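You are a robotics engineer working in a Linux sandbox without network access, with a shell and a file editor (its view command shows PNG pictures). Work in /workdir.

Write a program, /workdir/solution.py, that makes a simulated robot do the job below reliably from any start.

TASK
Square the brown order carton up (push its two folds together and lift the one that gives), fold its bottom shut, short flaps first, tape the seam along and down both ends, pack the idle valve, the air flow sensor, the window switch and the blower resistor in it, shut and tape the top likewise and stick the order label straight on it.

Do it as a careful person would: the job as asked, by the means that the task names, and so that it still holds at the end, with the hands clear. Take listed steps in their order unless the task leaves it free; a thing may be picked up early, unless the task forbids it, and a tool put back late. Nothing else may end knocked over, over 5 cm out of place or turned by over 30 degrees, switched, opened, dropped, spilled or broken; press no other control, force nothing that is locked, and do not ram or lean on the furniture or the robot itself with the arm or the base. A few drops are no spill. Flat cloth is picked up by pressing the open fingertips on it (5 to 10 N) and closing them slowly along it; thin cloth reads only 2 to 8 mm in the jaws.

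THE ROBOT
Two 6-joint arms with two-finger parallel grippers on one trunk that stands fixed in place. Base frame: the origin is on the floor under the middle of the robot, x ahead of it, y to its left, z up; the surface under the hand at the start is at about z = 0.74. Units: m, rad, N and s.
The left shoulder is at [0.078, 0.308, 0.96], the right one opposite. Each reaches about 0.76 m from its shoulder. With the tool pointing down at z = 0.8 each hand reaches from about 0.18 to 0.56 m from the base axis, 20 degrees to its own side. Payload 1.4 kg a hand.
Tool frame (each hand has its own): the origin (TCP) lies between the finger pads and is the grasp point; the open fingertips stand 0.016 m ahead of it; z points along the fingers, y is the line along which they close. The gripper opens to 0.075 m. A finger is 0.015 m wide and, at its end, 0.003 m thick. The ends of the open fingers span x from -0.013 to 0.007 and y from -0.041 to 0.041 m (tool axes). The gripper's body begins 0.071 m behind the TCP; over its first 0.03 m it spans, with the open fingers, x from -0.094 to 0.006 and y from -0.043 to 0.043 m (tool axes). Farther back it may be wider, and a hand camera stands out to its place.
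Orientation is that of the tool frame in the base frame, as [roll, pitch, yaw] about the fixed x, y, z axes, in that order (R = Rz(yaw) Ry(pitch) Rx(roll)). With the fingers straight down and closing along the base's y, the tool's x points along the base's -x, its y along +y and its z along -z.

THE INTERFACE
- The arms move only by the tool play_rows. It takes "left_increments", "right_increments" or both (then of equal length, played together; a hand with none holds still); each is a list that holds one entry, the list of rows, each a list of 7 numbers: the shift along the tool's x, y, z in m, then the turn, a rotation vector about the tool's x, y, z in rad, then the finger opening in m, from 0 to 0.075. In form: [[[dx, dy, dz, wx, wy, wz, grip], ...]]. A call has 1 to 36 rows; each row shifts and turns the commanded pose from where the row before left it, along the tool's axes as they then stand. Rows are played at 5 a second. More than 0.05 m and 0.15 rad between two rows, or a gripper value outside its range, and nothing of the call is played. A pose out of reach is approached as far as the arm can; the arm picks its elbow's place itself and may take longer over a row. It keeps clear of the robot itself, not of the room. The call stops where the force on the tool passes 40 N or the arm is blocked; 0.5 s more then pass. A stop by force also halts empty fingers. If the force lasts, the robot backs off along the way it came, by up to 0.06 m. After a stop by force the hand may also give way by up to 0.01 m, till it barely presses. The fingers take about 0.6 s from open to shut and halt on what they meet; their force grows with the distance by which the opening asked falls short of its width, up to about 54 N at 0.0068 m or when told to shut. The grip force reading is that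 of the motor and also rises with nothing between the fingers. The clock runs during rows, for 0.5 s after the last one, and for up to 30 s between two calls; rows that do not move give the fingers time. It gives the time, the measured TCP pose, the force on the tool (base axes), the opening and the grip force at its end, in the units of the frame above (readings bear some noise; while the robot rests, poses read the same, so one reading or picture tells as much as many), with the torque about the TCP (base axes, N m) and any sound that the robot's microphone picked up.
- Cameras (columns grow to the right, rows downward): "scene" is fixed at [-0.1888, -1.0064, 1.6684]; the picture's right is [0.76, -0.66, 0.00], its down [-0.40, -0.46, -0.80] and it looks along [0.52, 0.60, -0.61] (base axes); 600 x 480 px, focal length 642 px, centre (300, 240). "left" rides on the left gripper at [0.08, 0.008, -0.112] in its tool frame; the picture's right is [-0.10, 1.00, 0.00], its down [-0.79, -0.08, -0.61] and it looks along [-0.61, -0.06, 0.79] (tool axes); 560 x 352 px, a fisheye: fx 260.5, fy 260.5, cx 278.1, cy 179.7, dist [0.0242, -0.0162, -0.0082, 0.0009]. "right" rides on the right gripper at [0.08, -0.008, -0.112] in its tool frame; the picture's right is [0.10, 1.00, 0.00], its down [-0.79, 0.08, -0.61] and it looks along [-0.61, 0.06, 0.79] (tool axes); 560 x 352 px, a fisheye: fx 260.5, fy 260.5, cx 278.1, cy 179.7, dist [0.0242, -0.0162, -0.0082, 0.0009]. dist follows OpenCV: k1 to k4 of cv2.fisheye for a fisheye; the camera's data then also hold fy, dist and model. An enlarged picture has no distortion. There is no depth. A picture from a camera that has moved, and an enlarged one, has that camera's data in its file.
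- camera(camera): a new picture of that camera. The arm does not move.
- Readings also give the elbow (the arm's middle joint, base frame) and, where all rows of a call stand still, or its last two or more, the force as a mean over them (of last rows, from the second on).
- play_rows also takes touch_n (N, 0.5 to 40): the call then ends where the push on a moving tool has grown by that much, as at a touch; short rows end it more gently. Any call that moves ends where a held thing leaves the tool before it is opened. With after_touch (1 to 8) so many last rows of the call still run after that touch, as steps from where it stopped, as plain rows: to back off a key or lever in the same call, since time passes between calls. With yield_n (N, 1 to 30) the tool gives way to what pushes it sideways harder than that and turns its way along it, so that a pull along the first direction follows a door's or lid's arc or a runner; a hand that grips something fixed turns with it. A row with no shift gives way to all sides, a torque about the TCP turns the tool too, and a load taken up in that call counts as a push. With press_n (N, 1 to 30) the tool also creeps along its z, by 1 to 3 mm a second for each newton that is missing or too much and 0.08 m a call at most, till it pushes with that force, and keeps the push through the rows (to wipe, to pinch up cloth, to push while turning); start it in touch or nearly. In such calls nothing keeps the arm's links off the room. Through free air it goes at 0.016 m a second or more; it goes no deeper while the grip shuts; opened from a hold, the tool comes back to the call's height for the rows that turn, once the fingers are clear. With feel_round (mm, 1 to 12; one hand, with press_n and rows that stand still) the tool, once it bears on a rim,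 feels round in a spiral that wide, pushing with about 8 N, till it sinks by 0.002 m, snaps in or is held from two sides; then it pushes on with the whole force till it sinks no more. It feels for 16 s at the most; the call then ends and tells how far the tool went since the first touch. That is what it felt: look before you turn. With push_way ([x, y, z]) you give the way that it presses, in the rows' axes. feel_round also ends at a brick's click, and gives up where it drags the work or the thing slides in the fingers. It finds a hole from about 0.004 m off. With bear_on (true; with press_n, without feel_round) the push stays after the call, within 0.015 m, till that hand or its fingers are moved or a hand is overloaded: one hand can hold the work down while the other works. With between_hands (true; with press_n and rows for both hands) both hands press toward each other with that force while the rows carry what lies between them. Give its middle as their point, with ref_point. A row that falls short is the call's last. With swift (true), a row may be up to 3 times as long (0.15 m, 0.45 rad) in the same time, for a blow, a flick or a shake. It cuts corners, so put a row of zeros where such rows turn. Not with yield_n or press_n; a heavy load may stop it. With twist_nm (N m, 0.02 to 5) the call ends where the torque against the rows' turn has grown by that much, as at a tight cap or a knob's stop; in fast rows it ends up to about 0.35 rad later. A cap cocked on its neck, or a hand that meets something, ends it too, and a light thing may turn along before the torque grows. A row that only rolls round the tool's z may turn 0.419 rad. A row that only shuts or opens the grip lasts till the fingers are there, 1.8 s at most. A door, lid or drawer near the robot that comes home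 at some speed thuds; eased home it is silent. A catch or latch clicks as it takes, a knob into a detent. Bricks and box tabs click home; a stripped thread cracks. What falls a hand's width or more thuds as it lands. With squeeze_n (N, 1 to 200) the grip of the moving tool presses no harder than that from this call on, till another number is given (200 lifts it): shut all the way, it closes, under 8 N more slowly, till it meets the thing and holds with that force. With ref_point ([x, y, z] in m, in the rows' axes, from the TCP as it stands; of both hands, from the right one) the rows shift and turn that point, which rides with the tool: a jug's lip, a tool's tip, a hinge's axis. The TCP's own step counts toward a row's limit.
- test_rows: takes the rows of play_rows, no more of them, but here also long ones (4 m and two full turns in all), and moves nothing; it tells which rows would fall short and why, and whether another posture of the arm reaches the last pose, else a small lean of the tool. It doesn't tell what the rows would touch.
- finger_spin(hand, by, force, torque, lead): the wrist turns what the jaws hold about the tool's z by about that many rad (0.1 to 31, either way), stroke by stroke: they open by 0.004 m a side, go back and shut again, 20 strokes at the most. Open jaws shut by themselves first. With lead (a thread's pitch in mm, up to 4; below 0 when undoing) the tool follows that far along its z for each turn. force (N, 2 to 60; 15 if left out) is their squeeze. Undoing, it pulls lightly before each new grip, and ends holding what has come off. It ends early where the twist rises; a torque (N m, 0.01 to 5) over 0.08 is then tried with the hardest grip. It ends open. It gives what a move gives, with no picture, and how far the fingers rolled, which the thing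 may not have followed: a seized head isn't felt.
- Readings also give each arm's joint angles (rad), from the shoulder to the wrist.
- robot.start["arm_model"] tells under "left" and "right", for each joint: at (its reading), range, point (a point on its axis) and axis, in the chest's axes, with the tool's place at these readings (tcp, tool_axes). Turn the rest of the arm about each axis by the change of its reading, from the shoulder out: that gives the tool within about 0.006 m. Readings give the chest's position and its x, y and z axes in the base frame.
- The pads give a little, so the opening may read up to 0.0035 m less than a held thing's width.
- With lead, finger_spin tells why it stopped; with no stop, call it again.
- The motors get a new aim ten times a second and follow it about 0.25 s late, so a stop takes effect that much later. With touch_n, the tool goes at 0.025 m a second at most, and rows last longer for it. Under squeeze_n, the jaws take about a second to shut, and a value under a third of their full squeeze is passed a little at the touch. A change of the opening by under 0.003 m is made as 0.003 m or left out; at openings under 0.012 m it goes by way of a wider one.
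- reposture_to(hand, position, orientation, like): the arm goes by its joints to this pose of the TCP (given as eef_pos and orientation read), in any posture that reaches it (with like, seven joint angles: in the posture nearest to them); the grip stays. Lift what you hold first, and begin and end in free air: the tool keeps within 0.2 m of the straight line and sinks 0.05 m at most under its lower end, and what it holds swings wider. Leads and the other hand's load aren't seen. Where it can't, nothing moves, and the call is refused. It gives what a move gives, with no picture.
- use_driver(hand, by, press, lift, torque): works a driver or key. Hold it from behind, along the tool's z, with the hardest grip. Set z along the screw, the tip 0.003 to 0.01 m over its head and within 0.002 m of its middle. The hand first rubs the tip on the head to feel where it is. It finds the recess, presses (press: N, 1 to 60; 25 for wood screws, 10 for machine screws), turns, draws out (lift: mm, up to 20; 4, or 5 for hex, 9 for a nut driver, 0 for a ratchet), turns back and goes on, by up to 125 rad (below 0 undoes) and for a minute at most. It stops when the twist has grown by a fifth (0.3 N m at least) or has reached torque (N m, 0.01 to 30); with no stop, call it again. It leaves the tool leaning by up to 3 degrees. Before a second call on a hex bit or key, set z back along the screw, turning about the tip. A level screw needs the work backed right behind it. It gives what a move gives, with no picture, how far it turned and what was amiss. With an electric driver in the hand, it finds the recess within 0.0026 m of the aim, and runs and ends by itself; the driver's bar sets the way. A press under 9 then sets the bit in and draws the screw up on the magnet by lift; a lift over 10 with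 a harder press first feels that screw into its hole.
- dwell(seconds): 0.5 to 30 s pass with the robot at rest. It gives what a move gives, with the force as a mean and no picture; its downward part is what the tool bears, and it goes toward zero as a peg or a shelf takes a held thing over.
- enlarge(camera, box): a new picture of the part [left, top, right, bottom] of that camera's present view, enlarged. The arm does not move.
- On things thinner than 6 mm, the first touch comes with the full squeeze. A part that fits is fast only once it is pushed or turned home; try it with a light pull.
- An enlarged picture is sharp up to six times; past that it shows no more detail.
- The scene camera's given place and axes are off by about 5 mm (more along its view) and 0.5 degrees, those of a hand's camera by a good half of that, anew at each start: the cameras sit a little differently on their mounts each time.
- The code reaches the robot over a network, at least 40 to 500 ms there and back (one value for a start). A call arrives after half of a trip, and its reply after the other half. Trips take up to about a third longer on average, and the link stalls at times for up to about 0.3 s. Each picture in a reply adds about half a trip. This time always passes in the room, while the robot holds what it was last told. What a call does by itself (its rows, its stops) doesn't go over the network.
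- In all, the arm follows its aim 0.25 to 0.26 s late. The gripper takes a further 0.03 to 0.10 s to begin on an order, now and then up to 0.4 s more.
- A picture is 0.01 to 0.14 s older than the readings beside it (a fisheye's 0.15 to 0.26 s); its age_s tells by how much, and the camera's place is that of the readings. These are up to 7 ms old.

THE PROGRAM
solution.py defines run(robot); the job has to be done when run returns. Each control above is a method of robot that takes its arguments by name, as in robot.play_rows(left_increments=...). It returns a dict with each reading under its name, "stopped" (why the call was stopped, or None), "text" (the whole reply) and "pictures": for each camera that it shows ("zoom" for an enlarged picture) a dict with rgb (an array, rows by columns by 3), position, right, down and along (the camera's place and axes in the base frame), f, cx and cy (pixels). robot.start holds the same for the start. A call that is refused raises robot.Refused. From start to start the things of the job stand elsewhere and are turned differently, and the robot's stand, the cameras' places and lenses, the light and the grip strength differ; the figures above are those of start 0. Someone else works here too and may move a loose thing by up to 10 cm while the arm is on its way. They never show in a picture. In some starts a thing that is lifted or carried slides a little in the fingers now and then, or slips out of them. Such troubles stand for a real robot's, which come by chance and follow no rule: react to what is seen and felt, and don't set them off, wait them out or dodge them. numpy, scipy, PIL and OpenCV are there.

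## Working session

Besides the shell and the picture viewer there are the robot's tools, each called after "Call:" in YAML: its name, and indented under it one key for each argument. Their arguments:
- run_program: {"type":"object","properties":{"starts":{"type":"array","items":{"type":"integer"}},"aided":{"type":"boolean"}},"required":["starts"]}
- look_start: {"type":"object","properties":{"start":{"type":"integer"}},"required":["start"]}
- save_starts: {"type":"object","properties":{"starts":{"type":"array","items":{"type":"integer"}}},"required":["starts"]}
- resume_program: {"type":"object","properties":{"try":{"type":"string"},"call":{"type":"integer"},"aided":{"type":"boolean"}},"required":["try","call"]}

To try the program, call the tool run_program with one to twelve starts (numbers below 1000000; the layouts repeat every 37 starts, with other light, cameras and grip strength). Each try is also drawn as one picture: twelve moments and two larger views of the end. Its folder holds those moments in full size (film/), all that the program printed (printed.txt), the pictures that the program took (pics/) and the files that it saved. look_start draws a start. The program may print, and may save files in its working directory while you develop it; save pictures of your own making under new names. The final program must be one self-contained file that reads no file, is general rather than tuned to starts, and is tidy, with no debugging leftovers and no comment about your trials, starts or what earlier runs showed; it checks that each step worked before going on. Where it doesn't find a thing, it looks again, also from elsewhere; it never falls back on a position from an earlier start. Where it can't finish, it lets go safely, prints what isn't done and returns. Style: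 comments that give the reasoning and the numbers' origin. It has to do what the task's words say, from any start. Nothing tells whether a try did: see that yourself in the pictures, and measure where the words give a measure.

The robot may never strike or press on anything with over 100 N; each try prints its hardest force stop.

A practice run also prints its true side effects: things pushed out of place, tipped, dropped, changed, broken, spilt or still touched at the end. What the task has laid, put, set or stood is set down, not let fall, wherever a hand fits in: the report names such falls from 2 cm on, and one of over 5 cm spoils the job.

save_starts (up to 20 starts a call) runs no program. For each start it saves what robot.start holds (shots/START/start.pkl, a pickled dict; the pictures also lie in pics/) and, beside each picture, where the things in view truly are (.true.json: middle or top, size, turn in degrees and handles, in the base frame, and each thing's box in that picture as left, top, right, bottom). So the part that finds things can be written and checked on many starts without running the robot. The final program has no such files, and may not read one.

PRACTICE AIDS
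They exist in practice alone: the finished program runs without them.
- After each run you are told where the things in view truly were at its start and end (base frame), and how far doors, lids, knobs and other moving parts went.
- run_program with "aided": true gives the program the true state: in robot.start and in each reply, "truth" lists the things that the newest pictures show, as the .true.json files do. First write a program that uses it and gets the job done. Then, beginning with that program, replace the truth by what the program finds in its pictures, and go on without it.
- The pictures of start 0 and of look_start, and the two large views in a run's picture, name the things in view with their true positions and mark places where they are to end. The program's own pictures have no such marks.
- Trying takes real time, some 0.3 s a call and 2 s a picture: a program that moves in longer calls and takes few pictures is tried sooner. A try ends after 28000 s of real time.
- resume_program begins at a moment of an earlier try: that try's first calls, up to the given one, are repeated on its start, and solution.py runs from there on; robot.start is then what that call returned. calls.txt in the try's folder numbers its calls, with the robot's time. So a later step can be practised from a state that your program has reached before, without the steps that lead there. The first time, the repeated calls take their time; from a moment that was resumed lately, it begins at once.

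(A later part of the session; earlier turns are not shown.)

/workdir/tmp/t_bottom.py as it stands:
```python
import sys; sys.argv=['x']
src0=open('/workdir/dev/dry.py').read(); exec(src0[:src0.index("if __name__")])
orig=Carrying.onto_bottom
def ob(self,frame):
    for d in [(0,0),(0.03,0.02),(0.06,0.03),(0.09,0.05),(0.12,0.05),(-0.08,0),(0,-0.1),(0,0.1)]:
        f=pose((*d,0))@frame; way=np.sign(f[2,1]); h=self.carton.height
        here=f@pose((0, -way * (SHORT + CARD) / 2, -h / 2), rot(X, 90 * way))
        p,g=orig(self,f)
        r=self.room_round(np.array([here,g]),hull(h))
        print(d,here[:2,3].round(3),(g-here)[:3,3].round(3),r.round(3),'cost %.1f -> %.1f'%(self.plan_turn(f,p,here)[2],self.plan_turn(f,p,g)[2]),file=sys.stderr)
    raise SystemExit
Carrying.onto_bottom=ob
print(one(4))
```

```bash
cd /workdir && grep -n "def print\|print *=" solution.py | head; sed -i 's/        print(d,here\(.*\),file=sys.stderr)/        os.write(2,(str((d,here\1))+"\\n").encode())/' tmp/t_bottom.py && (time python3 tmp/t_bottom.py) 2>&1 | tail -20 & (cd /workdir; python3 dev/dry.py 22); wait
```

```text
2957:    def print(*a,**k): k.pop('file',0); builtins.print(*a,file=_LOG,flush=True,**k)
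((0, 0), array([ 0.413, -0.302]), array([0., 0., 0.]), array([0.051, 0.051]), 'cost 0.0 -> 0.0')
((0.03, 0.02), array([ 0.443, -0.282]), array([0., 0., 0.]), array([0.077, 0.077]), 'cost 0.0 -> 0.0')
((0.06, 0.03), array([ 0.473, -0.272]), array([0., 0., 0.]), array([0.056, 0.056]), 'cost 0.0 -> 0.0')
((0.09, 0.05), array([ 0.503, -0.252]), array([-0.015,  0.   ,  0.   ]), array([0.026, 0.039]), 'cost 0.0 -> 0.0')
((0.12, 0.05), array([ 0.533, -0.252]), array([-0.045,  0.   ,  0.   ]), array([0.   , 0.039]), 'cost 0.0 -> 0.0')
((-0.08, 0), array([ 0.333, -0.302]), array([0.06, 0.  , 0.  ]), array([-0.028,  0.031]), 'cost 0.0 -> 0.0')
((0, -0.1), array([ 0.413, -0.402]), array([0.045, 0.   , 0.   ]), array([-0.003,  0.041]), 'cost 0.2 -> 0.2')
((0, 0.1), array([ 0.413, -0.202]), array([0., 0., 0.]), array([0.032, 0.032]), 'cost 0.0 -> 0.0')

real	0m47.027s
user	0m44.250s
sys	0m1.624s
22: squeezR 3.7, SHOVE13, stowR 3.0, lay_reL 3.1, stowR 2.4, lay_reL 2.3, stowR 3.1, squeezR 3.4 => ok (sim 1202 cpu 57)
```

```bash
cd /workdir && python3 dev/strip.py solution.py && diff tmp/final_C.py solution.py; python3 -c "import ast;ast.parse(open('solution.py').read())" && python3 -c "import solution" && cp solution.py tmp/final_D.py; pgrep -af python
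```

```text
undefined set()
never used set() set()
2870 lines; longest 120 ; over 140: 0 ; over 120: 0
1903a1904
>     missed_holds = ()                         # since the last pinch that held: a new try prefers another
1935a1937
>                 costs += 0.6 * self.missed_holds.count((side, sixths))
1955c1957
<                 plans.append((cost + worst + cramped + shortfall[k], side, meet, grip, straight, frames))
---
>                 plans.append((cost + worst + cramped + shortfall[k], side, sixths, meet, grip, straight, frames))
1962c1964
<         _, side, meet, grip, straight, frames = self.plan_carry(goal)
---
>         _, side, sixths, meet, grip, straight, frames = self.plan_carry(goal)
1975a1978
>             self.missed_holds += ((side, sixths),)
1977a1981
>         self.missed_holds = ()
2055a2060,2068
>     def onto_bottom(self, frame):
>         """The pivot that stands a lying carton on its bottom, and where. If it has come to lie by other things,
>         it is set down clear of them, or it would rest on them tilted."""
>         height, way, steps = self.carton.height, np.sign(frame[2, 1]), np.linspace(-0.09, 0.09, 13)
>         here = frame @ pose((0, -way * (SHORT + CARD) / 2, -height / 2), rot(X, 90 * way))
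>         places = pose(grid(steps, steps, [0])) @ here
>         costs = over(0.04 - self.room_round(places, hull(height)), 0.02) + over(places[:, 0, 3] - FARTHEST, 0.06)
>         return (0, 0, 0.012 - WALL), places[np.argmin(costs + 15 * remoteness(places, here))]
> 
2065c2078
<             before, frame, height = self.carton, self.carton.frame, self.carton.height
---
>             before, frame = self.carton, self.carton.frame
2078,2080c2091
<                 way = np.sign(frame[2, 1])
<                 self.quarter_turn((0, 0, 0.012 - WALL),
<                                   frame @ pose((0, -way * (SHORT + CARD) / 2, -height / 2), rot(X, 90 * way)))
---
>                 self.quarter_turn(*self.onto_bottom(frame))
```

Call:
run_program:
  starts: [189,201,202,203,204,205,206,207,208,209,210,211]
  aided: false

```text
start 189: the program ran to its end; ended at 2150 s after 842 calls; force stops 0; side effects: none; picture: runs/125_start189/film.png
truly, at the start (base frame, m): brown order carton middle [0.463, -0.358, 0.736], turned -102.0 degrees; idle valve middle [0.684, -0.27, 0.752], turned -60.0 degrees; brown order carton inside top [0.419, -0.349, 0.823], turned -102.0 degrees; air flow sensor middle [0.393, 0.039, 0.747], turned 114.0 degrees; window switch middle [0.492, -0.155, 0.75], turned 173.0 degrees; blower resistor middle [0.541, 0.003, 0.749], turned 75.0 degrees; order label middle [0.66, -0.148, 0.809], turned -102.0 degrees; brown order carton left bottom flap middle [0.382, -0.305, 0.743], turned to 0.0 degrees (shut 90.0, open 0.0); brown order carton front bottom flap middle [0.371, -0.338, 0.736], turned to 0.0 degrees (shut 90.0, open 0.0); brown order carton left wall middle [0.47, -0.323, 0.743], turned to 2.0 degrees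 (shut 90.0, open 0.0); brown order carton back bottom flap middle [0.336, -0.505, 0.746], turned to 0.0 degrees (shut 90.0, open 0.0); brown order carton back wall middle [0.428, -0.524, 0.746], turned to 178.0 degrees (shut 90.0, open 0.0); brown order carton left top flap middle [0.558, -0.342, 0.743], turned to 0.0 degrees (shut 90.0, open 0.0); brown order carton front top flap middle [0.555, -0.377, 0.736], turned to 0.0 degrees (shut 90.0, open 0.0); brown order carton back top flap middle [0.52, -0.543, 0.746], turned to 0.0 degrees (shut 90.0, open 0.0)
truly, at the end (base frame, m): brown order carton middle [0.54, -0.195, 0.787], turned -54.0 degrees; order label middle [0.507, -0.225, 0.839], turned -144.0 degrees; brown order carton back top flap middle [0.436, -0.274, 0.837], turned to 90.1 degrees (shut 90.0, open 0.0); brown order carton back wall middle [0.401, -0.299, 0.787], turned to 91.1 degrees (shut 90.0, open 0.0); brown order carton right top flap middle [0.516, -0.311, 0.833], turned to 90.0 degrees (shut 90.0, open 0.0); brown order carton left top flap middle [0.424, -0.183, 0.833], turned to 90.0 degrees (shut 90.0, open 0.0); brown order carton front top flap middle [0.505, -0.22, 0.837], turned to 90.2 degrees (shut 90.0, open 0.0)
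truly, parts that move: brown order carton left bottom flap turns from 90 (shut) to 0 (open) degrees: 0 at the start, 0 to 119.2 on the way, 89.7 at the end; brown order carton front bottom flap turns from 90 (shut) to 0 (open) degrees: 0 at the start, -5.3 to 90.4 on the way, 90 at the end; brown order carton left wall turns from 90 (shut) to 0 (open) degrees: 2 at the start, 2 to 135 on the way, 88.9 at the end; brown order carton back bottom flap turns from 90 (shut) to 0 (open) degrees: 0 at the start, -16.2 to 90.3 on the way, 90 at the end; brown order carton back wall turns from 90 (shut) to 0 (open) degrees: 178 at the start, 45 to 178 on the way, 91.1 at the end; brown order carton left top flap turns from 90 (shut) to 0 (open) degrees: 0 at the start, 0 to 116.5 on the way, 90 at the end; brown order carton front top flap turns from 90 (shut) to 0 (open) degrees: 0 at the start, -0.9 to 90.3 on the way, 90.2 at the end; brown order carton back top flap turns from 90 (shut) to 0 (open) degrees: 0 at the start, -3.6 to 90.3 on the way, 90.1 at the end
   56 s: done finding the things
  125 s: done making room
  269 s: done squaring the carton up
  366 s: done standing it up
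  547 s: done folding the bottom
  730 s: done taping the bottom
  834 s: done turning it over
 1022 s: a part has been moved
 1528 s: done packing the parts
 1725 s: done folding the top
 1908 s: done taping the top
 1962 s: done putting the tape gun back
 2050 s: done laying the label on
 2135 s: done pressing the label down

start 201: the program ran to its end; ended at 2154 s after 883 calls; force stops 0; side effects: none; picture: runs/125_start201/film.png
truly, at the start (base frame, m): brown order carton middle [0.387, -0.34, 0.746], turned -78.0 degrees; idle valve middle [0.437, 0.014, 0.762], turned -79.0 degrees; brown order carton inside top [0.344, -0.35, 0.833], turned -78.0 degrees; air flow sensor middle [0.565, -0.149, 0.757], turned 157.0 degrees; window switch middle [0.388, -0.113, 0.76], turned -176.0 degrees; blower resistor middle [0.615, -0.048, 0.759], turned -12.0 degrees; order label middle [0.696, -0.187, 0.819], turned -105.0 degrees; brown order carton left bottom flap middle [0.292, -0.326, 0.753], turned to 0.0 degrees (shut 90.0, open 0.0); brown order carton front bottom flap middle [0.296, -0.361, 0.746], turned to 0.0 degrees (shut 90.0, open 0.0); brown order carton left wall middle [0.38, -0.306, 0.753], turned to 2.0 degrees (shut 90.0, open 0.0); brown order carton left top flap middle [0.468, -0.287, 0.753], turned to 0.0 degrees (shut 90.0, open 0.0); brown order carton front top flap middle [0.479, -0.32, 0.746], turned to 0.0 degrees (shut 90.0, open 0.0); brown order carton back bottom flap middle [0.332, -0.527, 0.756], turned to 0.0 degrees (shut 90.0, open 0.0); brown order carton back wall middle [0.424, -0.506, 0.756], turned to 178.0 degrees (shut 90.0, open 0.0); brown order carton back top flap middle [0.516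, -0.486, 0.756], turned to 0.0 degrees (shut 90.0, open 0.0)
truly, at the end (base frame, m): order label middle [0.384, -0.233, 0.849], turned -149.0 degrees; brown order carton back top flap middle [0.381, -0.234, 0.847], turned to 90.2 degrees (shut 90.0, open 0.0); brown order carton right top flap middle [0.458, -0.28, 0.842], turned to 91.8 degrees (shut 90.0, open 0.0); brown order carton back wall middle [0.343, -0.255, 0.796], turned to 90.2 degrees (shut 90.0, open 0.0); brown order carton right wall middle [0.479, -0.318, 0.796], turned to 89.8 degrees (shut 90.0, open 0.0); brown order carton front top flap middle [0.456, -0.19, 0.847], turned to 90.1 degrees (shut 90.0, open 0.0); brown order carton left top flap middle [0.38, -0.143, 0.843], turned to 89.9 degrees (shut 90.0, open 0.0)
truly, parts that move: brown order carton left bottom flap turns from 90 (shut) to 0 (open) degrees: 0 at the start, 0 to 118.7 on the way, 89.7 at the end; brown order carton front bottom flap turns from 90 (shut) to 0 (open) degrees: 0 at the start, -3.8 to 90.6 on the way, 90 at the end; brown order carton left wall turns from 90 (shut) to 0 (open) degrees: 2 at the start, 2 to 135 on the way, 89.8 at the end; brown order carton left top flap turns from 90 (shut) to 0 (open) degrees: 0 at the start, -0.1 to 114.6 on the way, 89.9 at the end; brown order carton front top flap turns from 90 (shut) to 0 (open) degrees: 0 at the start, -0.8 to 90.3 on the way, 90.1 at the end; brown order carton back bottom flap turns from 90 (shut) to 0 (open) degrees: 0 at the start, -19.7 to 90.3 on the way, 90 at the end; brown order carton back wall turns from 90 (shut) to 0 (open) degrees: 178 at the start, 45 to 178 on the way, 90.2 at the end; brown order carton back top flap turns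 from 90 (shut) to 0 (open) degrees: 0 at the start, -3.4 to 90.3 on the way, 90.2 at the end
   53 s: done finding the things
   53 s: done making room
  207 s: done squaring the carton up
  298 s: done standing it up
  507 s: done folding the bottom
  741 s: the seam is not taped yet
  913 s: done taping the bottom
 1046 s: done turning it over
 1566 s: done packing the parts
 1730 s: done folding the top
 1902 s: done taping the top
 1954 s: done putting the tape gun back
 2063 s: done laying the label on
 2142 s: done pressing the label down

start 202: the program ran to its end; ended at 1696 s after 755 calls; force stops 1, the hardest at 84 N; side effects: none; picture: runs/125_start202/film.png
truly, at the start (base frame, m): brown order carton middle [0.366, -0.083, 0.738], turned -74.0 degrees; idle valve middle [0.588, 0.187, 0.754], turned -16.0 degrees; brown order carton inside top [0.323, -0.096, 0.825], turned -74.0 degrees; air flow sensor middle [0.303, 0.08, 0.749], turned 30.0 degrees; window switch middle [0.339, 0.28, 0.752], turned 52.0 degrees; blower resistor middle [0.248, 0.209, 0.751], turned 161.0 degrees; order label middle [0.464, 0.338, 0.811], turned -104.0 degrees; brown order carton left bottom flap middle [0.27, -0.074, 0.745], turned to 0.0 degrees (shut 90.0, open 0.0); brown order carton front bottom flap middle [0.275, -0.109, 0.738], turned to 0.0 degrees (shut 90.0, open 0.0); brown order carton left wall middle [0.356, -0.05, 0.745], turned to 2.0 degrees (shut 90.0, open 0.0); label feeder middle [0.489, 0.331, 0.774], turned -104.0 degrees; brown order carton back bottom flap middle [0.321, -0.272, 0.748], turned to 0.0 degrees (shut 90.0, open 0.0); brown order carton back wall middle [0.412, -0.247, 0.748], turned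 to 178.0 degrees (shut 90.0, open 0.0); brown order carton left top flap middle [0.443, -0.025, 0.745], turned to 0.0 degrees (shut 90.0, open 0.0); brown order carton front top flap middle [0.456, -0.058, 0.738], turned to 0.0 degrees (shut 90.0, open 0.0); brown order carton right bottom flap middle [0.335, -0.305, 0.741], turned to -0.0 degrees (shut 90.0, open 0.0)
truly, at the end (base frame, m): brown order carton middle [0.569, -0.053, 0.789], turned -43.0 degrees; order label middle [0.537, -0.077, 0.841], turned -134.0 degrees; label feeder middle [0.489, 0.331, 0.774], turned -104.0 degrees
truly, parts that move: brown order carton left bottom flap turns from 90 (shut) to 0 (open) degrees: 0 at the start, 0 to 117.3 on the way, 89.7 at the end; brown order carton front bottom flap turns from 90 (shut) to 0 (open) degrees: 0 at the start, -5.4 to 90.3 on the way, 90 at the end; brown order carton left wall turns from 90 (shut) to 0 (open) degrees: 2 at the start, 2 to 135 on the way, 89.6 at the end; brown order carton back bottom flap turns from 90 (shut) to 0 (open) degrees: 0 at the start, -27.9 to 90.3 on the way, 90 at the end; brown order carton back wall turns from 90 (shut) to 0 (open) degrees: 178 at the start, 45 to 178 on the way, 90.4 at the end; brown order carton left top flap turns from 90 (shut) to 0 (open) degrees: 0 at the start, -0.1 to 122.3 on the way, 90 at the end; brown order carton front top flap turns from 90 (shut) to 0 (open) degrees: 0 at the start, -4.7 to 90.3 on the way, 90.3 at the end; brown order carton right bottom flap turns from 90 (shut) to 0 (open) degrees: -0 at the start, -1.4 to 155.6 on the way, 89.7 at the end
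   51 s: done finding the things
  110 s: done making room
  238 s: done squaring the carton up
  283 s: done standing it up
  448 s: done folding the bottom
  603 s: done taping the bottom
  691 s: done turning it over
 1067 s: done packing the parts
 1189 s: stopped in row 4 (right hand): the force on the tool passed its limit at 84 N (the readings are from after the stop); the commanded pose is now the measured one
 1340 s: done folding the top
 1500 s: done taping the top
 1546 s: done putting the tape gun back
 1616 s: done laying the label on
 1684 s: done pressing the label down

start 203: the program ran to its end; ended at 1532 s after 697 calls; force stops 0; side effects: none; picture: runs/125_start203/film.png
truly, at the start (base frame, m): brown order carton middle [0.475, -0.268, 0.749], turned -96.0 degrees; idle valve middle [0.535, -0.014, 0.765], turned -106.0 degrees; brown order carton inside top [0.43, -0.263, 0.835], turned -96.0 degrees; air flow sensor middle [0.41, -0.035, 0.76], turned 12.0 degrees; window switch middle [0.506, 0.133, 0.762], turned 132.0 degrees; blower resistor middle [0.595, 0.093, 0.762], turned -104.0 degrees; order label middle [0.696, -0.081, 0.822], turned -94.0 degrees; brown order carton front bottom flap middle [0.381, -0.258, 0.749], turned to 0.0 degrees (shut 90.0, open 0.0); brown order carton back bottom flap middle [0.364, -0.427, 0.758], turned to 0.0 degrees (shut 90.0, open 0.0); brown order carton left bottom flap middle [0.389, -0.223, 0.755], turned to 0.0 degrees (shut 90.0, open 0.0); brown order carton back wall middle [0.457, -0.437, 0.758], turned to 178.0 degrees (shut 90.0, open 0.0); brown order carton left wall middle [0.478, -0.233, 0.755], turned to 2.0 degrees (shut 90.0, open 0.0);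 brown order carton front top flap middle [0.568, -0.277, 0.749], turned to 0.0 degrees (shut 90.0, open 0.0); brown order carton left top flap middle [0.568, -0.242, 0.755], turned to 0.0 degrees (shut 90.0, open 0.0); brown order carton back top flap middle [0.55, -0.446, 0.758], turned to 0.0 degrees (shut 90.0, open 0.0); red tape gun middle [0.42, -0.626, 0.776], turned 7.0 degrees
truly, at the end (base frame, m): brown order carton middle [0.566, -0.147, 0.799], turned -42.0 degrees; order label middle [0.535, -0.175, 0.852], turned -132.0 degrees; brown order carton back top flap middle [0.473, -0.24, 0.85], turned to 90.2 degrees (shut 90.0, open 0.0); brown order carton back wall middle [0.445, -0.272, 0.799], turned to 87.9 degrees (shut 90.0, open 0.0); red tape gun middle [0.422, -0.63, 0.776], turned 9.0 degrees; brown order carton left top flap middle [0.445, -0.158, 0.846], turned to 90.0 degrees (shut 90.0, open 0.0); brown order carton right top flap middle [0.565, -0.261, 0.846], turned to 90.0 degrees (shut 90.0, open 0.0)
truly, parts that move: brown order carton front bottom flap turns from 90 (shut) to 0 (open) degrees: 0 at the start, -1 to 90.3 on the way, 90 at the end; brown order carton back bottom flap turns from 90 (shut) to 0 (open) degrees: 0 at the start, -7.2 to 90.3 on the way, 90 at the end; brown order carton left bottom flap turns from 90 (shut) to 0 (open) degrees: 0 at the start, 0 to 120 on the way, 89.7 at the end; brown order carton back wall turns from 90 (shut) to 0 (open) degrees: 178 at the start, 45 to 178 on the way, 87.9 at the end; brown order carton left wall turns from 90 (shut) to 0 (open) degrees: 2 at the start, 2 to 135 on the way, 92.1 at the end; brown order carton front top flap turns from 90 (shut) to 0 (open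) degrees: 0 at the start, -2 to 90.3 on the way, 90.2 at the end; brown order carton left top flap turns from 90 (shut) to 0 (open) degrees: 0 at the start, -0.1 to 119.7 on the way, 90 at the end; brown order carton back top flap turns from 90 (shut) to 0 (open) degrees: 0 at the start, -3.5 to 90.4 on the way, 90.2 at the end
   45 s: done finding the things
  105 s: done making room
  188 s: done squaring the carton up
  237 s: done standing it up
  394 s: done folding the bottom
  573 s: done taping the bottom
  699 s: done turning it over
 1055 s: done packing the parts
 1193 s: done folding the top
 1348 s: done taping the top
 1390 s: done putting the tape gun back
 1456 s: done laying the label on
 1520 s: done pressing the label down

start 204: the program ran to its end; ended at 1548 s after 660 calls; force stops 0; side effects: none; picture: runs/125_start204/film.png
truly, at the start (base frame, m): idle valve middle [0.42, 0.23, 0.749], turned 153.0 degrees; brown order carton inside top [0.479, -0.106, 0.819], turned -87.0 degrees; air flow sensor middle [0.307, 0.01, 0.744], turned 21.0 degrees; window switch middle [0.438, 0.136, 0.746], turned -154.0 degrees; blower resistor middle [0.316, 0.129, 0.746], turned 31.0 degrees; order label middle [0.625, 0.144, 0.806], turned -74.0 degrees; brown order carton front bottom flap middle [0.43, -0.108, 0.733], turned to 0.0 degrees (shut 90.0, open 0.0); brown order carton left bottom flap middle [0.432, -0.073, 0.74], turned to 0.0 degrees (shut 90.0, open 0.0); brown order carton back bottom flap middle [0.438, -0.278, 0.743], turned to 0.0 degrees (shut 90.0, open 0.0); brown order carton right bottom flap middle [0.444, -0.313, 0.736], turned to -0.0 degrees (shut 90.0, open 0.0); brown order carton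 left wall middle [0.522, -0.069, 0.74], turned to 2.0 degrees (shut 90.0, open 0.0); label feeder middle [0.65, 0.151, 0.768], turned -74.0 degrees; brown order carton back wall middle [0.532, -0.273, 0.743], turned to 178.0 degrees (shut 90.0, open 0.0); brown order carton right wall middle [0.534, -0.309, 0.736], turned to 2.0 degrees (shut 90.0, open 0.0); brown order carton left top flap middle [0.612, -0.064, 0.74], turned to 0.0 degrees (shut 90.0, open 0.0); brown order carton front top flap middle [0.617, -0.099, 0.733], turned to 0.0 degrees (shut 90.0, open 0.0)
truly, at the end (base frame, m): order label middle [0.454, -0.214, 0.836], turned -135.0 degrees; brown order carton back top flap middle [0.45, -0.212, 0.834], turned to 90.2 degrees (shut 90.0, open 0.0); brown order carton back wall middle [0.419, -0.242, 0.783], turned to 90.3 degrees (shut 90.0, open 0.0); brown order carton right top flap middle [0.536, -0.238, 0.83], turned to 89.9 degrees (shut 90.0, open 0.0); red tape gun middle [0.481, -0.568, 0.76], turned 7.0 degrees
truly, parts that move: brown order carton front bottom flap turns from 90 (shut) to 0 (open) degrees: 0 at the start, -5.1 to 90.3 on the way, 90 at the end; brown order carton left bottom flap turns from 90 (shut) to 0 (open) degrees: 0 at the start, 0 to 122.1 on the way, 89.7 at the end; brown order carton back bottom flap turns from 90 (shut) to 0 (open) degrees: 0 at the start, -28.1 to 90.3 on the way, 90 at the end; brown order carton right bottom flap turns from 90 (shut) to 0 (open) degrees: -0 at the start, -1.2 to 155.9 on the way, 89.7 at the end; brown order carton left wall turns from 90 (shut) to 0 (open) degrees: 2 at the start, 2 to 135 on the way, 89.7 at the end; brown order carton back wall turns from 90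 (shut) to 0 (open) degrees: 178 at the start, 45 to 178 on the way, 90.3 at the end; brown order carton right wall turns from 90 (shut) to 0 (open) degrees: 2 at the start, 2 to 135 on the way, 89.7 at the end; brown order carton left top flap turns from 90 (shut) to 0 (open) degrees: 0 at the start, 0 to 121.3 on the way, 89.9 at the end
   53 s: done finding the things
  112 s: done making room
  244 s: done squaring the carton up
  295 s: done standing it up
  483 s: done folding the bottom
  646 s: done taping the bottom
  736 s: done turning it over
  995 s: done packing the parts
 1163 s: done folding the top
 1327 s: done taping the top
 1378 s: done putting the tape gun back
 1457 s: done laying the label on
 1536 s: done pressing the label down

start 205: the program ran to its end; ended at 1885 s after 810 calls; force stops 0; side effects: none; picture: runs/125_start205/film.png
truly, at the start (base frame, m): brown order carton middle [0.519, -0.246, 0.748], turned -87.0 degrees; idle valve middle [0.554, 0.025, 0.764], turned 127.0 degrees; brown order carton inside top [0.475, -0.248, 0.834], turned -87.0 degrees; air flow sensor middle [0.643, 0.179, 0.759], turned -126.0 degrees; window switch middle [0.443, 0.12, 0.761], turned -14.0 degrees; blower resistor middle [0.409, 0.038, 0.761], turned -79.0 degrees; order label middle [0.734, 0.016, 0.821], turned -127.0 degrees; brown order carton left bottom flap middle [0.428, -0.215, 0.754], turned to 0.0 degrees (shut 90.0, open 0.0); brown order carton front bottom flap middle [0.426, -0.251, 0.748], turned to 0.0 degrees (shut 90.0, open 0.0); brown order carton left wall middle [0.518, -0.211, 0.754], turned to 2.0 degrees (shut 90.0, open 0.0); brown order carton back bottom flap middle [0.434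, -0.42, 0.757], turned to 0.0 degrees (shut 90.0, open 0.0); brown order carton left top flap middle [0.607, -0.206, 0.754], turned to 0.0 degrees (shut 90.0, open 0.0); brown order carton front top flap middle [0.613, -0.241, 0.748], turned to 0.0 degrees (shut 90.0, open 0.0); brown order carton back wall middle [0.528, -0.416, 0.757], turned to 178.0 degrees (shut 90.0, open 0.0)
truly, at the end (base frame, m): brown order carton middle [0.557, -0.167, 0.798], turned -46.0 degrees; order label middle [0.468, -0.26, 0.851], turned -135.0 degrees; brown order carton back top flap middle [0.462, -0.256, 0.849], turned to 90.2 degrees (shut 90.0, open 0.0); brown order carton back wall middle [0.431, -0.286, 0.798], turned to 89.4 degrees (shut 90.0, open 0.0); brown order carton right top flap middle [0.549, -0.283, 0.845], turned to 89.9 degrees (shut 90.0, open 0.0); brown order carton left top flap middle [0.439, -0.171, 0.845], turned to 89.9 degrees (shut 90.0, open 0.0)
truly, parts that move: brown order carton left bottom flap turns from 90 (shut) to 0 (open) degrees: 0 at the start, 0 to 119 on the way, 89.7 at the end; brown order carton front bottom flap turns from 90 (shut) to 0 (open) degrees: 0 at the start, -4.2 to 90.4 on the way, 90 at the end; brown order carton left wall turns from 90 (shut) to 0 (open) degrees: 2 at the start, 2 to 135 on the way, 90.6 at the end; brown order carton back bottom flap turns from 90 (shut) to 0 (open) degrees: 0 at the start, -8.5 to 90.3 on the way, 90 at the end; brown order carton left top flap turns from 90 (shut) to 0 (open) degrees: 0 at the start, 0 to 117.1 on the way, 89.9 at the end; brown order carton front top flap turns from 90 (shut) to 0 (open) degrees: 0 at the start, -1 to 90.3 on the way, 90.1 at the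 end; brown order carton back wall turns from 90 (shut) to 0 (open) degrees: 178 at the start, 45 to 178 on the way, 89.4 at the end; brown order carton right bottom flap turns from 90 (shut) to 0 (open) degrees: -0 at the start, -1.3 to 156.6 on the way, 89.7 at the end
   54 s: done finding the things
  119 s: done making room
  204 s: done squaring the carton up
  250 s: done standing it up
  410 s: done folding the bottom
  631 s: the seam is not taped yet
  813 s: done taping the bottom
  924 s: done turning it over
 1050 s: a part has been moved
 1190 s: a part has been moved
 1363 s: done packing the parts
 1507 s: done folding the top
 1673 s: done taping the top
 1720 s: done putting the tape gun back
 1792 s: done laying the label on
 1872 s: done pressing the label down

start 206: the program ran to its end; ended at 1791 s after 723 calls; force stops 0; side effects: none; picture: runs/125_start206/film.png
truly, at the start (base frame, m): brown order carton middle [0.349, -0.233, 0.738], turned -82.0 degrees; idle valve middle [0.349, 0.17, 0.754], turned -19.0 degrees; brown order carton inside top [0.304, -0.239, 0.824], turned -82.0 degrees; air flow sensor middle [0.427, -0.008, 0.749], turned 25.0 degrees; window switch middle [0.324, -0.001, 0.751], turned 105.0 degrees; blower resistor middle [0.457, 0.177, 0.751], turned 77.0 degrees; order label middle [0.581, 0.056, 0.811], turned -90.0 degrees; brown order carton left wall middle [0.344, -0.198, 0.745], turned to 2.0 degrees (shut 90.0, open 0.0); brown order carton left bottom flap middle [0.255, -0.211, 0.745], turned to 0.0 degrees (shut 90.0, open 0.0); brown order carton front bottom flap middle [0.256, -0.247, 0.738], turned to 0.0 degrees (shut 90.0, open 0.0); brown order carton left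 top flap middle [0.433, -0.185, 0.745], turned to 0.0 degrees (shut 90.0, open 0.0); brown order carton front top flap middle [0.441, -0.22, 0.738], turned to 0.0 degrees (shut 90.0, open 0.0); brown order carton back wall middle [0.373, -0.401, 0.748], turned to 178.0 degrees (shut 90.0, open 0.0); brown order carton back bottom flap middle [0.28, -0.415, 0.748], turned to 0.0 degrees (shut 90.0, open 0.0); brown order carton back top flap middle [0.466, -0.388, 0.748], turned to 0.0 degrees (shut 90.0, open 0.0); brown order carton right wall middle [0.378, -0.436, 0.741], turned to 2.0 degrees (shut 90.0, open 0.0)
truly, at the end (base frame, m): brown order carton middle [0.489, -0.205, 0.788], turned -63.0 degrees; order label middle [0.37, -0.265, 0.841], turned -154.0 degrees; brown order carton back top flap middle [0.374, -0.266, 0.839], turned to 90.2 degrees (shut 90.0, open 0.0); brown order carton right top flap middle [0.447, -0.316, 0.835], turned to 90.0 degrees (shut 90.0, open 0.0); brown order carton back wall middle [0.335, -0.286, 0.788], turned to 90.9 degrees (shut 90.0, open 0.0); brown order carton right wall middle [0.467, -0.354, 0.788], turned to 89.1 degrees (shut 90.0, open 0.0); brown order carton front top flap middle [0.451, -0.225, 0.839], turned to 90.2 degrees (shut 90.0, open 0.0); brown order carton left top flap middle [0.378, -0.175, 0.835], turned to 90.0 degrees (shut 90.0, open 0.0)
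truly, parts that move: brown order carton left wall turns from 90 (shut) to 0 (open) degrees: 2 at the start, 2 to 135 on the way, 89.1 at the end; brown order carton left bottom flap turns from 90 (shut) to 0 (open) degrees: 0 at the start, -1.2 to 120.8 on the way, 89.7 at the end; brown order carton front bottom flap turns from 90 (shut) to 0 (open) degrees: 0 at the start, -5.5 to 90.5 on the way, 90 at the end; brown order carton left top flap turns from 90 (shut) to 0 (open) degrees: 0 at the start, -1.1 to 120 on the way, 90 at the end; brown order carton front top flap turns from 90 (shut) to 0 (open) degrees: 0 at the start, -1.2 to 90.3 on the way, 90.2 at the end; brown order carton back wall turns from 90 (shut) to 0 (open) degrees: 178 at the start, 45 to 178 on the way, 90.9 at the end; brown order carton back bottom flap turns from 90 (shut) to 0 (open) degrees: 0 at the start, -17.9 to 90.3 on the way, 90 at the end; brown order carton back top flap turns from 90 (shut) to 0 (open) degrees: 0 at the start, -4 to 90.3 on the way, 90.2 at the end
   53 s: done finding the things
   53 s: done making room
  152 s: done squaring the carton up
  184 s: the left jaws have not got the thing (gap 0.0318 m)
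  230 s: the left jaws have not got the thing (gap 0.0330 m)
  280 s: the right jaws have not got the thing (gap 0.0000 m)
  322 s: the right arm cannot reach
  380 s: done standing it up
  584 s: done folding the bottom
  785 s: done taping the bottom
  915 s: done turning it over
 1250 s: done packing the parts
 1437 s: done folding the top
 1613 s: done taping the top
 1627 s: done putting the tape gun back
 1702 s: done laying the label on
 1778 s: done pressing the label down

start 207: the program ran to its end; ended at 1593 s after 684 calls; force stops 0; side effects: none; picture: runs/125_start207/film.png
truly, at the start (base frame, m): brown order carton middle [0.395, -0.124, 0.738], turned -78.0 degrees; idle valve middle [0.5, 0.14, 0.754], turned -130.0 degrees; brown order carton inside top [0.352, -0.134, 0.824], turned -78.0 degrees; air flow sensor middle [0.336, 0.143, 0.749], turned -90.0 degrees; window switch middle [0.269, 0.275, 0.751], turned 55.0 degrees; blower resistor middle [0.437, 0.235, 0.751], turned -71.0 degrees; order label middle [0.617, 0.082, 0.811], turned -79.0 degrees; brown order carton left bottom flap middle [0.3, -0.109, 0.744], turned to 0.0 degrees (shut 90.0, open 0.0); brown order carton front bottom flap middle [0.303, -0.144, 0.738], turned to 0.0 degrees (shut 90.0, open 0.0); brown order carton left wall middle [0.388, -0.09, 0.744], turned to 2.0 degrees (shut 90.0, open 0.0); brown order carton left top flap middle [0.476, -0.071, 0.744], turned to 0.0 degrees (shut 90.0, open 0.0); brown order carton front top flap middle [0.487, -0.105, 0.738], turned to 0.0 degrees (shut 90.0, open 0.0); brown order carton back bottom flap middle [0.339, -0.31, 0.747], turned to 0.0 degrees (shut 90.0, open 0.0); brown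 order carton back wall middle [0.431, -0.29, 0.747], turned to 178.0 degrees (shut 90.0, open 0.0); brown order carton right bottom flap middle [0.35, -0.344, 0.741], turned to -0.0 degrees (shut 90.0, open 0.0); brown order carton right wall middle [0.438, -0.325, 0.741], turned to 2.0 degrees (shut 90.0, open 0.0)
truly, at the end (base frame, m): brown order carton middle [0.535, -0.122, 0.788], turned -53.0 degrees; order label middle [0.499, -0.15, 0.841], turned -143.0 degrees; brown order carton back top flap middle [0.431, -0.201, 0.839], turned to 90.2 degrees (shut 90.0, open 0.0); brown order carton back wall middle [0.396, -0.227, 0.788], turned to 90.7 degrees (shut 90.0, open 0.0); brown order carton right top flap middle [0.512, -0.238, 0.835], turned to 90.0 degrees (shut 90.0, open 0.0)
truly, parts that move: brown order carton left bottom flap turns from 90 (shut) to 0 (open) degrees: 0 at the start, 0 to 117.8 on the way, 89.7 at the end; brown order carton front bottom flap turns from 90 (shut) to 0 (open) degrees: 0 at the start, -3.6 to 90.3 on the way, 90 at the end; brown order carton left wall turns from 90 (shut) to 0 (open) degrees: 2 at the start, 2 to 135 on the way, 89.3 at the end; brown order carton left top flap turns from 90 (shut) to 0 (open) degrees: 0 at the start, 0 to 119.3 on the way, 90 at the end; brown order carton front top flap turns from 90 (shut) to 0 (open) degrees: 0 at the start, -0.9 to 90.3 on the way, 90.2 at the end; brown order carton back bottom flap turns from 90 (shut) to 0 (open) degrees: 0 at the start, -30.3 to 90.3 on the way, 90 at the end; brown order carton back wall turns from 90 (shut) to 0 (open) degrees: 178 at the start, 45 to 178 on the way, 90.7 at the end; brown order carton right bottom flap turns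 from 90 (shut) to 0 (open) degrees: -0 at the start, -1.3 to 156.4 on the way, 89.7 at the end
   53 s: done finding the things
   53 s: done making room
  146 s: done squaring the carton up
  192 s: done standing it up
  386 s: done folding the bottom
  589 s: done taping the bottom
  672 s: done turning it over
 1059 s: done packing the parts
 1213 s: done folding the top
 1368 s: done taping the top
 1416 s: done putting the tape gun back
 1496 s: done laying the label on
 1581 s: done pressing the label down

start 208: the program ran to its end; ended at 2027 s after 915 calls; force stops 0; side effects: none; picture: runs/125_start208/film.png
truly, at the start (base frame, m): brown order carton middle [0.437, -0.13, 0.741], turned 2.0 degrees; idle valve middle [0.369, 0.198, 0.757], turned 168.0 degrees; brown order carton inside top [0.438, -0.175, 0.828], turned 2.0 degrees; air flow sensor middle [0.323, 0.104, 0.752], turned -137.0 degrees; window switch middle [0.492, 0.129, 0.755], turned -70.0 degrees; blower resistor middle [0.48, 0.248, 0.754], turned -179.0 degrees; order label middle [0.602, 0.204, 0.815], turned -74.0 degrees; brown order carton left wall middle [0.402, -0.131, 0.748], turned to 2.0 degrees (shut 90.0, open 0.0); brown order carton left bottom flap middle [0.405, -0.221, 0.748], turned to 0.0 degrees (shut 90.0, open 0.0); brown order carton left top flap middle [0.399, -0.041, 0.748], turned to 0.0 degrees (shut 90.0, open 0.0); brown order carton front bottom flap middle [0.44, -0.224, 0.741], turned to 0.0 degrees (shut 90.0, open 0.0); brown order carton front top flap middle [0.434, -0.036, 0.741], turned to 0.0 degrees (shut 90.0, open 0.0); brown order carton back wall middle [0.607, -0.124, 0.751], turned to 178.0 degrees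 (shut 90.0, open 0.0); brown order carton back bottom flap middle [0.61, -0.218, 0.751], turned to 0.0 degrees (shut 90.0, open 0.0); brown order carton back top flap middle [0.603, -0.03, 0.751], turned to 0.0 degrees (shut 90.0, open 0.0); brown order carton right bottom flap middle [0.645, -0.213, 0.744], turned to -0.0 degrees (shut 90.0, open 0.0)
truly, at the end (base frame, m): brown order carton middle [0.568, -0.124, 0.792], turned -47.0 degrees; order label middle [0.544, -0.158, 0.844], turned -134.0 degrees; brown order carton back top flap middle [0.475, -0.215, 0.842], turned to 90.1 degrees (shut 90.0, open 0.0); brown order carton back wall middle [0.444, -0.245, 0.792], turned to 90.9 degrees (shut 90.0, open 0.0)
truly, parts that move: brown order carton left wall turns from 90 (shut) to 0 (open) degrees: 2 at the start, 2 to 135 on the way, 89.1 at the end; brown order carton left bottom flap turns from 90 (shut) to 0 (open) degrees: 0 at the start, 0 to 115.6 on the way, 89.7 at the end; brown order carton left top flap turns from 90 (shut) to 0 (open) degrees: 0 at the start, 0 to 116.2 on the way, 89.9 at the end; brown order carton front bottom flap turns from 90 (shut) to 0 (open) degrees: 0 at the start, -6 to 90.3 on the way, 90 at the end; brown order carton front top flap turns from 90 (shut) to 0 (open) degrees: 0 at the start, -1.6 to 90.3 on the way, 90.2 at the end; brown order carton back wall turns from 90 (shut) to 0 (open) degrees: 178 at the start, 45 to 178 on the way, 90.9 at the end; brown order carton back bottom flap turns from 90 (shut) to 0 (open) degrees: 0 at the start, -19.1 to 90.3 on the way, 90 at the end; brown order carton back top flap turns from 90 (shut) to 0 (open) degrees: 0 at the start, -3.3 to 90.4 on the way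, 90.1 at the end
   51 s: done finding the things
   51 s: done making room
  290 s: done squaring the carton up
  336 s: done standing it up
  486 s: done folding the bottom
  695 s: the seam is not taped yet
  869 s: done taping the bottom
  973 s: the right arm is blocked on its way
 1190 s: done turning it over
 1523 s: done packing the parts
 1659 s: done folding the top
 1818 s: done taping the top
 1865 s: done putting the tape gun back
 1946 s: done laying the label on
 2014 s: done pressing the label down

start 209: the program ran to its end; ended at 1874 s after 704 calls; force stops 0; side effects: none; picture: runs/125_start209/film.png
truly, at the start (base frame, m): brown order carton middle [0.518, -0.235, 0.743], turned -88.0 degrees; idle valve middle [0.561, 0.025, 0.759], turned -164.0 degrees; brown order carton inside top [0.473, -0.237, 0.83], turned -88.0 degrees; air flow sensor middle [0.472, 0.066, 0.754], turned 61.0 degrees; window switch middle [0.508, 0.189, 0.757], turned 120.0 degrees; blower resistor middle [0.726, 0.162, 0.756], turned -56.0 degrees; order label middle [0.705, -0.009, 0.816], turned -88.0 degrees; brown order carton left bottom flap middle [0.427, -0.203, 0.75], turned to 0.0 degrees (shut 90.0, open 0.0); brown order carton front bottom flap middle [0.424, -0.238, 0.743], turned to 0.0 degrees (shut 90.0, open 0.0); brown order carton left wall middle [0.517, -0.2, 0.75], turned to 2.0 degrees (shut 90.0, open 0.0); brown order carton back bottom flap middle [0.43, -0.408, 0.753], turned to 0.0 degrees (shut 90.0, open 0.0); brown order carton right bottom flap middle [0.435, -0.443, 0.746], turned to -0.0 degrees (shut 90.0, open 0.0); brown order carton back wall middle [0.524, -0.405, 0.753], turned to 178.0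 degrees (shut 90.0, open 0.0); brown order carton left top flap middle [0.607, -0.197, 0.75], turned to 0.0 degrees (shut 90.0, open 0.0); brown order carton front top flap middle [0.612, -0.232, 0.743], turned to 0.0 degrees (shut 90.0, open 0.0)
truly, at the end (base frame, m): brown order carton middle [0.577, -0.157, 0.794], turned -51.0 degrees; order label middle [0.545, -0.188, 0.846], turned -141.0 degrees; brown order carton back top flap middle [0.477, -0.241, 0.844], turned to 90.1 degrees (shut 90.0, open 0.0); brown order carton back wall middle [0.443, -0.268, 0.794], turned to 90.2 degrees (shut 90.0, open 0.0)
truly, parts that move: brown order carton left bottom flap turns from 90 (shut) to 0 (open) degrees: 0 at the start, 0 to 120.1 on the way, 89.7 at the end; brown order carton front bottom flap turns from 90 (shut) to 0 (open) degrees: 0 at the start, -3.9 to 90.5 on the way, 90 at the end; brown order carton left wall turns from 90 (shut) to 0 (open) degrees: 2 at the start, 2 to 135 on the way, 89.8 at the end; brown order carton back bottom flap turns from 90 (shut) to 0 (open) degrees: 0 at the start, -7.8 to 90.3 on the way, 90 at the end; brown order carton right bottom flap turns from 90 (shut) to 0 (open) degrees: -0 at the start, -1.1 to 157 on the way, 89.7 at the end; brown order carton back wall turns from 90 (shut) to 0 (open) degrees: 178 at the start, 45 to 178 on the way, 90.2 at the end; brown order carton left top flap turns from 90 (shut) to 0 (open) degrees: 0 at the start, 0 to 120.7 on the way, 89.9 at the end; brown order carton front top flap turns from 90 (shut) to 0 (open) degrees: 0 at the start, -1.5 to 90.3 on the way, 90.2 at the end
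   62 s: done finding the things
  137 s: done making room
  230 s: done squaring the carton up
  281 s: done standing it up
  467 s: done folding the bottom
  675 s: done taping the bottom
  798 s: done turning it over
  956 s: a part has been moved
 1265 s: done packing the parts
 1432 s: done folding the top
 1625 s: done taping the top
 1682 s: done putting the tape gun back
 1769 s: done laying the label on
 1859 s: done pressing the label down

start 210: the program ran to its end; ended at 1712 s after 741 calls; force stops 0; side effects: none; picture: runs/125_start210/film.png
truly, at the start (base frame, m): brown order carton middle [0.544, -0.265, 0.733], turned -124.0 degrees; idle valve middle [0.526, -0.046, 0.75], turned -144.0 degrees; brown order carton inside top [0.507, -0.24, 0.82], turned -124.0 degrees; air flow sensor middle [0.716, 0.11, 0.745], turned 92.0 degrees; window switch middle [0.496, 0.15, 0.747], turned -44.0 degrees; blower resistor middle [0.538, 0.05, 0.747], turned -13.0 degrees; order label middle [0.742, -0.047, 0.807], turned -129.0 degrees; brown order carton back bottom flap middle [0.371, -0.353, 0.743], turned to 0.0 degrees (shut 90.0, open 0.0); brown order carton right bottom flap middle [0.355, -0.385, 0.736], turned to -0.0 degrees (shut 90.0, open 0.0); brown order carton front bottom flap middle [0.466, -0.212, 0.733], turned to 0.0 degrees (shut 90.0, open 0.0); brown order carton back wall middle [0.449, -0.406, 0.743], turned to 178.0 degrees (shut 90.0, open 0.0); brown order carton left bottom flap middle [0.489, -0.185, 0.74], turned to 0.0 degrees (shut 90.0, open 0.0); brown order carton left wall middle [0.563, -0.236, 0.74], turned to 2.0 degrees (shut 90.0, open 0.0); brown order carton back top flap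 middle [0.527, -0.458, 0.743], turned to 0.0 degrees (shut 90.0, open 0.0); brown order carton front top flap middle [0.621, -0.317, 0.733], turned to 0.0 degrees (shut 90.0, open 0.0); brown order carton left top flap middle [0.638, -0.286, 0.74], turned to 0.0 degrees (shut 90.0, open 0.0)
truly, at the end (base frame, m): brown order carton middle [0.574, -0.142, 0.784], turned -49.0 degrees; order label middle [0.478, -0.224, 0.836], turned -139.0 degrees; brown order carton back top flap middle [0.477, -0.229, 0.834], turned to 90.2 degrees (shut 90.0, open 0.0); brown order carton back wall middle [0.444, -0.257, 0.784], turned to 90.9 degrees (shut 90.0, open 0.0); brown order carton right top flap middle [0.56, -0.259, 0.829], turned to 91.8 degrees (shut 90.0, open 0.0)
truly, parts that move: brown order carton back bottom flap turns from 90 (shut) to 0 (open) degrees: 0 at the start, -14.9 to 90.3 on the way, 90 at the end; brown order carton right bottom flap turns from 90 (shut) to 0 (open) degrees: -0 at the start, -1.2 to 155.6 on the way, 89.7 at the end; brown order carton front bottom flap turns from 90 (shut) to 0 (open) degrees: 0 at the start, -5.3 to 90.4 on the way, 90 at the end; brown order carton back wall turns from 90 (shut) to 0 (open) degrees: 178 at the start, 45 to 178 on the way, 90.9 at the end; brown order carton left bottom flap turns from 90 (shut) to 0 (open) degrees: 0 at the start, 0 to 119.4 on the way, 89.7 at the end; brown order carton left wall turns from 90 (shut) to 0 (open) degrees: 2 at the start, 2 to 135 on the way, 89.1 at the end; brown order carton back top flap turns from 90 (shut) to 0 (open) degrees: 0 at the start, -3.4 to 90.3 on the way, 90.2 at the end; brown order carton front top flap turns from 90 (shut) to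 0 (open) degrees: 0 at the start, -0.8 to 90.3 on the way, 90.2 at the end
   50 s: done finding the things
   50 s: done making room
  192 s: done squaring the carton up
  367 s: done standing it up
  531 s: done folding the bottom
  722 s: done taping the bottom
  834 s: done turning it over
 1191 s: done packing the parts
 1340 s: done folding the top
 1508 s: done taping the top
 1553 s: done putting the tape gun back
 1628 s: done laying the label on
 1699 s: done pressing the label down

start 211: the program ran to its end; ended at 1838 s after 820 calls; force stops 0; side effects: none; picture: runs/125_start211/film.png
truly, at the start (base frame, m): brown order carton middle [0.433, -0.041, 0.742], turned -86.0 degrees; idle valve middle [0.429, 0.129, 0.758], turned -114.0 degrees; brown order carton inside top [0.389, -0.044, 0.828], turned -86.0 degrees; air flow sensor middle [0.278, 0.159, 0.753], turned 81.0 degrees; window switch middle [0.252, 0.27, 0.755], turned -64.0 degrees; blower resistor middle [0.431, 0.297, 0.755], turned 0.0 degrees; order label middle [0.568, 0.213, 0.815], turned -86.0 degrees; brown order carton front bottom flap middle [0.339, -0.047, 0.742], turned to 0.0 degrees (shut 90.0, open 0.0); brown order carton left bottom flap middle [0.341, -0.011, 0.748], turned to 0.0 degrees (shut 90.0, open 0.0); brown order carton back bottom flap middle [0.35, -0.216, 0.751], turned to 0.0 degrees (shut 90.0, open 0.0); brown order carton left wall middle [0.431, -0.006, 0.748], turned to 2.0 degrees (shut 90.0, open 0.0); brown order carton back wall middle [0.444, -0.21, 0.751], turned to 178.0 degrees (shut 90.0, open 0.0); brown order carton right bottom flap middle [0.356, -0.251, 0.745], turned to -0.0 degrees (shut 90.0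, open 0.0); brown order carton right wall middle [0.446, -0.246, 0.745], turned to 2.0 degrees (shut 90.0, open 0.0); brown order carton left top flap middle [0.521, 0.0, 0.748], turned to 0.0 degrees (shut 90.0, open 0.0); brown order carton front top flap middle [0.527, -0.035, 0.742], turned to 0.0 degrees (shut 90.0, open 0.0)
truly, at the end (base frame, m): brown order carton middle [0.556, -0.103, 0.792], turned -45.0 degrees; order label middle [0.468, -0.189, 0.845], turned -135.0 degrees; brown order carton back top flap middle [0.463, -0.195, 0.843], turned to 90.2 degrees (shut 90.0, open 0.0); red tape gun middle [0.477, -0.481, 0.769], turned 14.0 degrees; brown order carton back wall middle [0.433, -0.225, 0.792], turned to 90.4 degrees (shut 90.0, open 0.0)
truly, parts that move: brown order carton front bottom flap turns from 90 (shut) to 0 (open) degrees: 0 at the start, -4.6 to 90.5 on the way, 90 at the end; brown order carton left bottom flap turns from 90 (shut) to 0 (open) degrees: 0 at the start, 0 to 119.6 on the way, 89.7 at the end; brown order carton back bottom flap turns from 90 (shut) to 0 (open) degrees: 0 at the start, -29 to 90.3 on the way, 90 at the end; brown order carton left wall turns from 90 (shut) to 0 (open) degrees: 2 at the start, 2 to 135 on the way, 89.6 at the end; brown order carton back wall turns from 90 (shut) to 0 (open) degrees: 178 at the start, 45 to 178 on the way, 90.4 at the end; brown order carton right bottom flap turns from 90 (shut) to 0 (open) degrees: -0 at the start, -1.1 to 157.7 on the way, 89.7 at the end; brown order carton right wall turns from 90 (shut) to 0 (open) degrees: 2 at the start, 2 to 135 on the way, 89.6 at the end; brown order carton left top flap turns from 90 (shut) to 0 (open) degrees: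 0 at the start, -0.1 to 117.6 on the way, 89.9 at the end
   49 s: done finding the things
  108 s: done making room
  235 s: done squaring the carton up
  310 s: done standing it up
  461 s: done folding the bottom
  649 s: the seam is not taped yet
  855 s: done taping the bottom
  978 s: done turning it over
 1344 s: done packing the parts
 1480 s: done folding the top
 1637 s: done taping the top
 1681 s: done putting the tape gun back
 1757 s: done laying the label on
 1826 s: done pressing the label down
```

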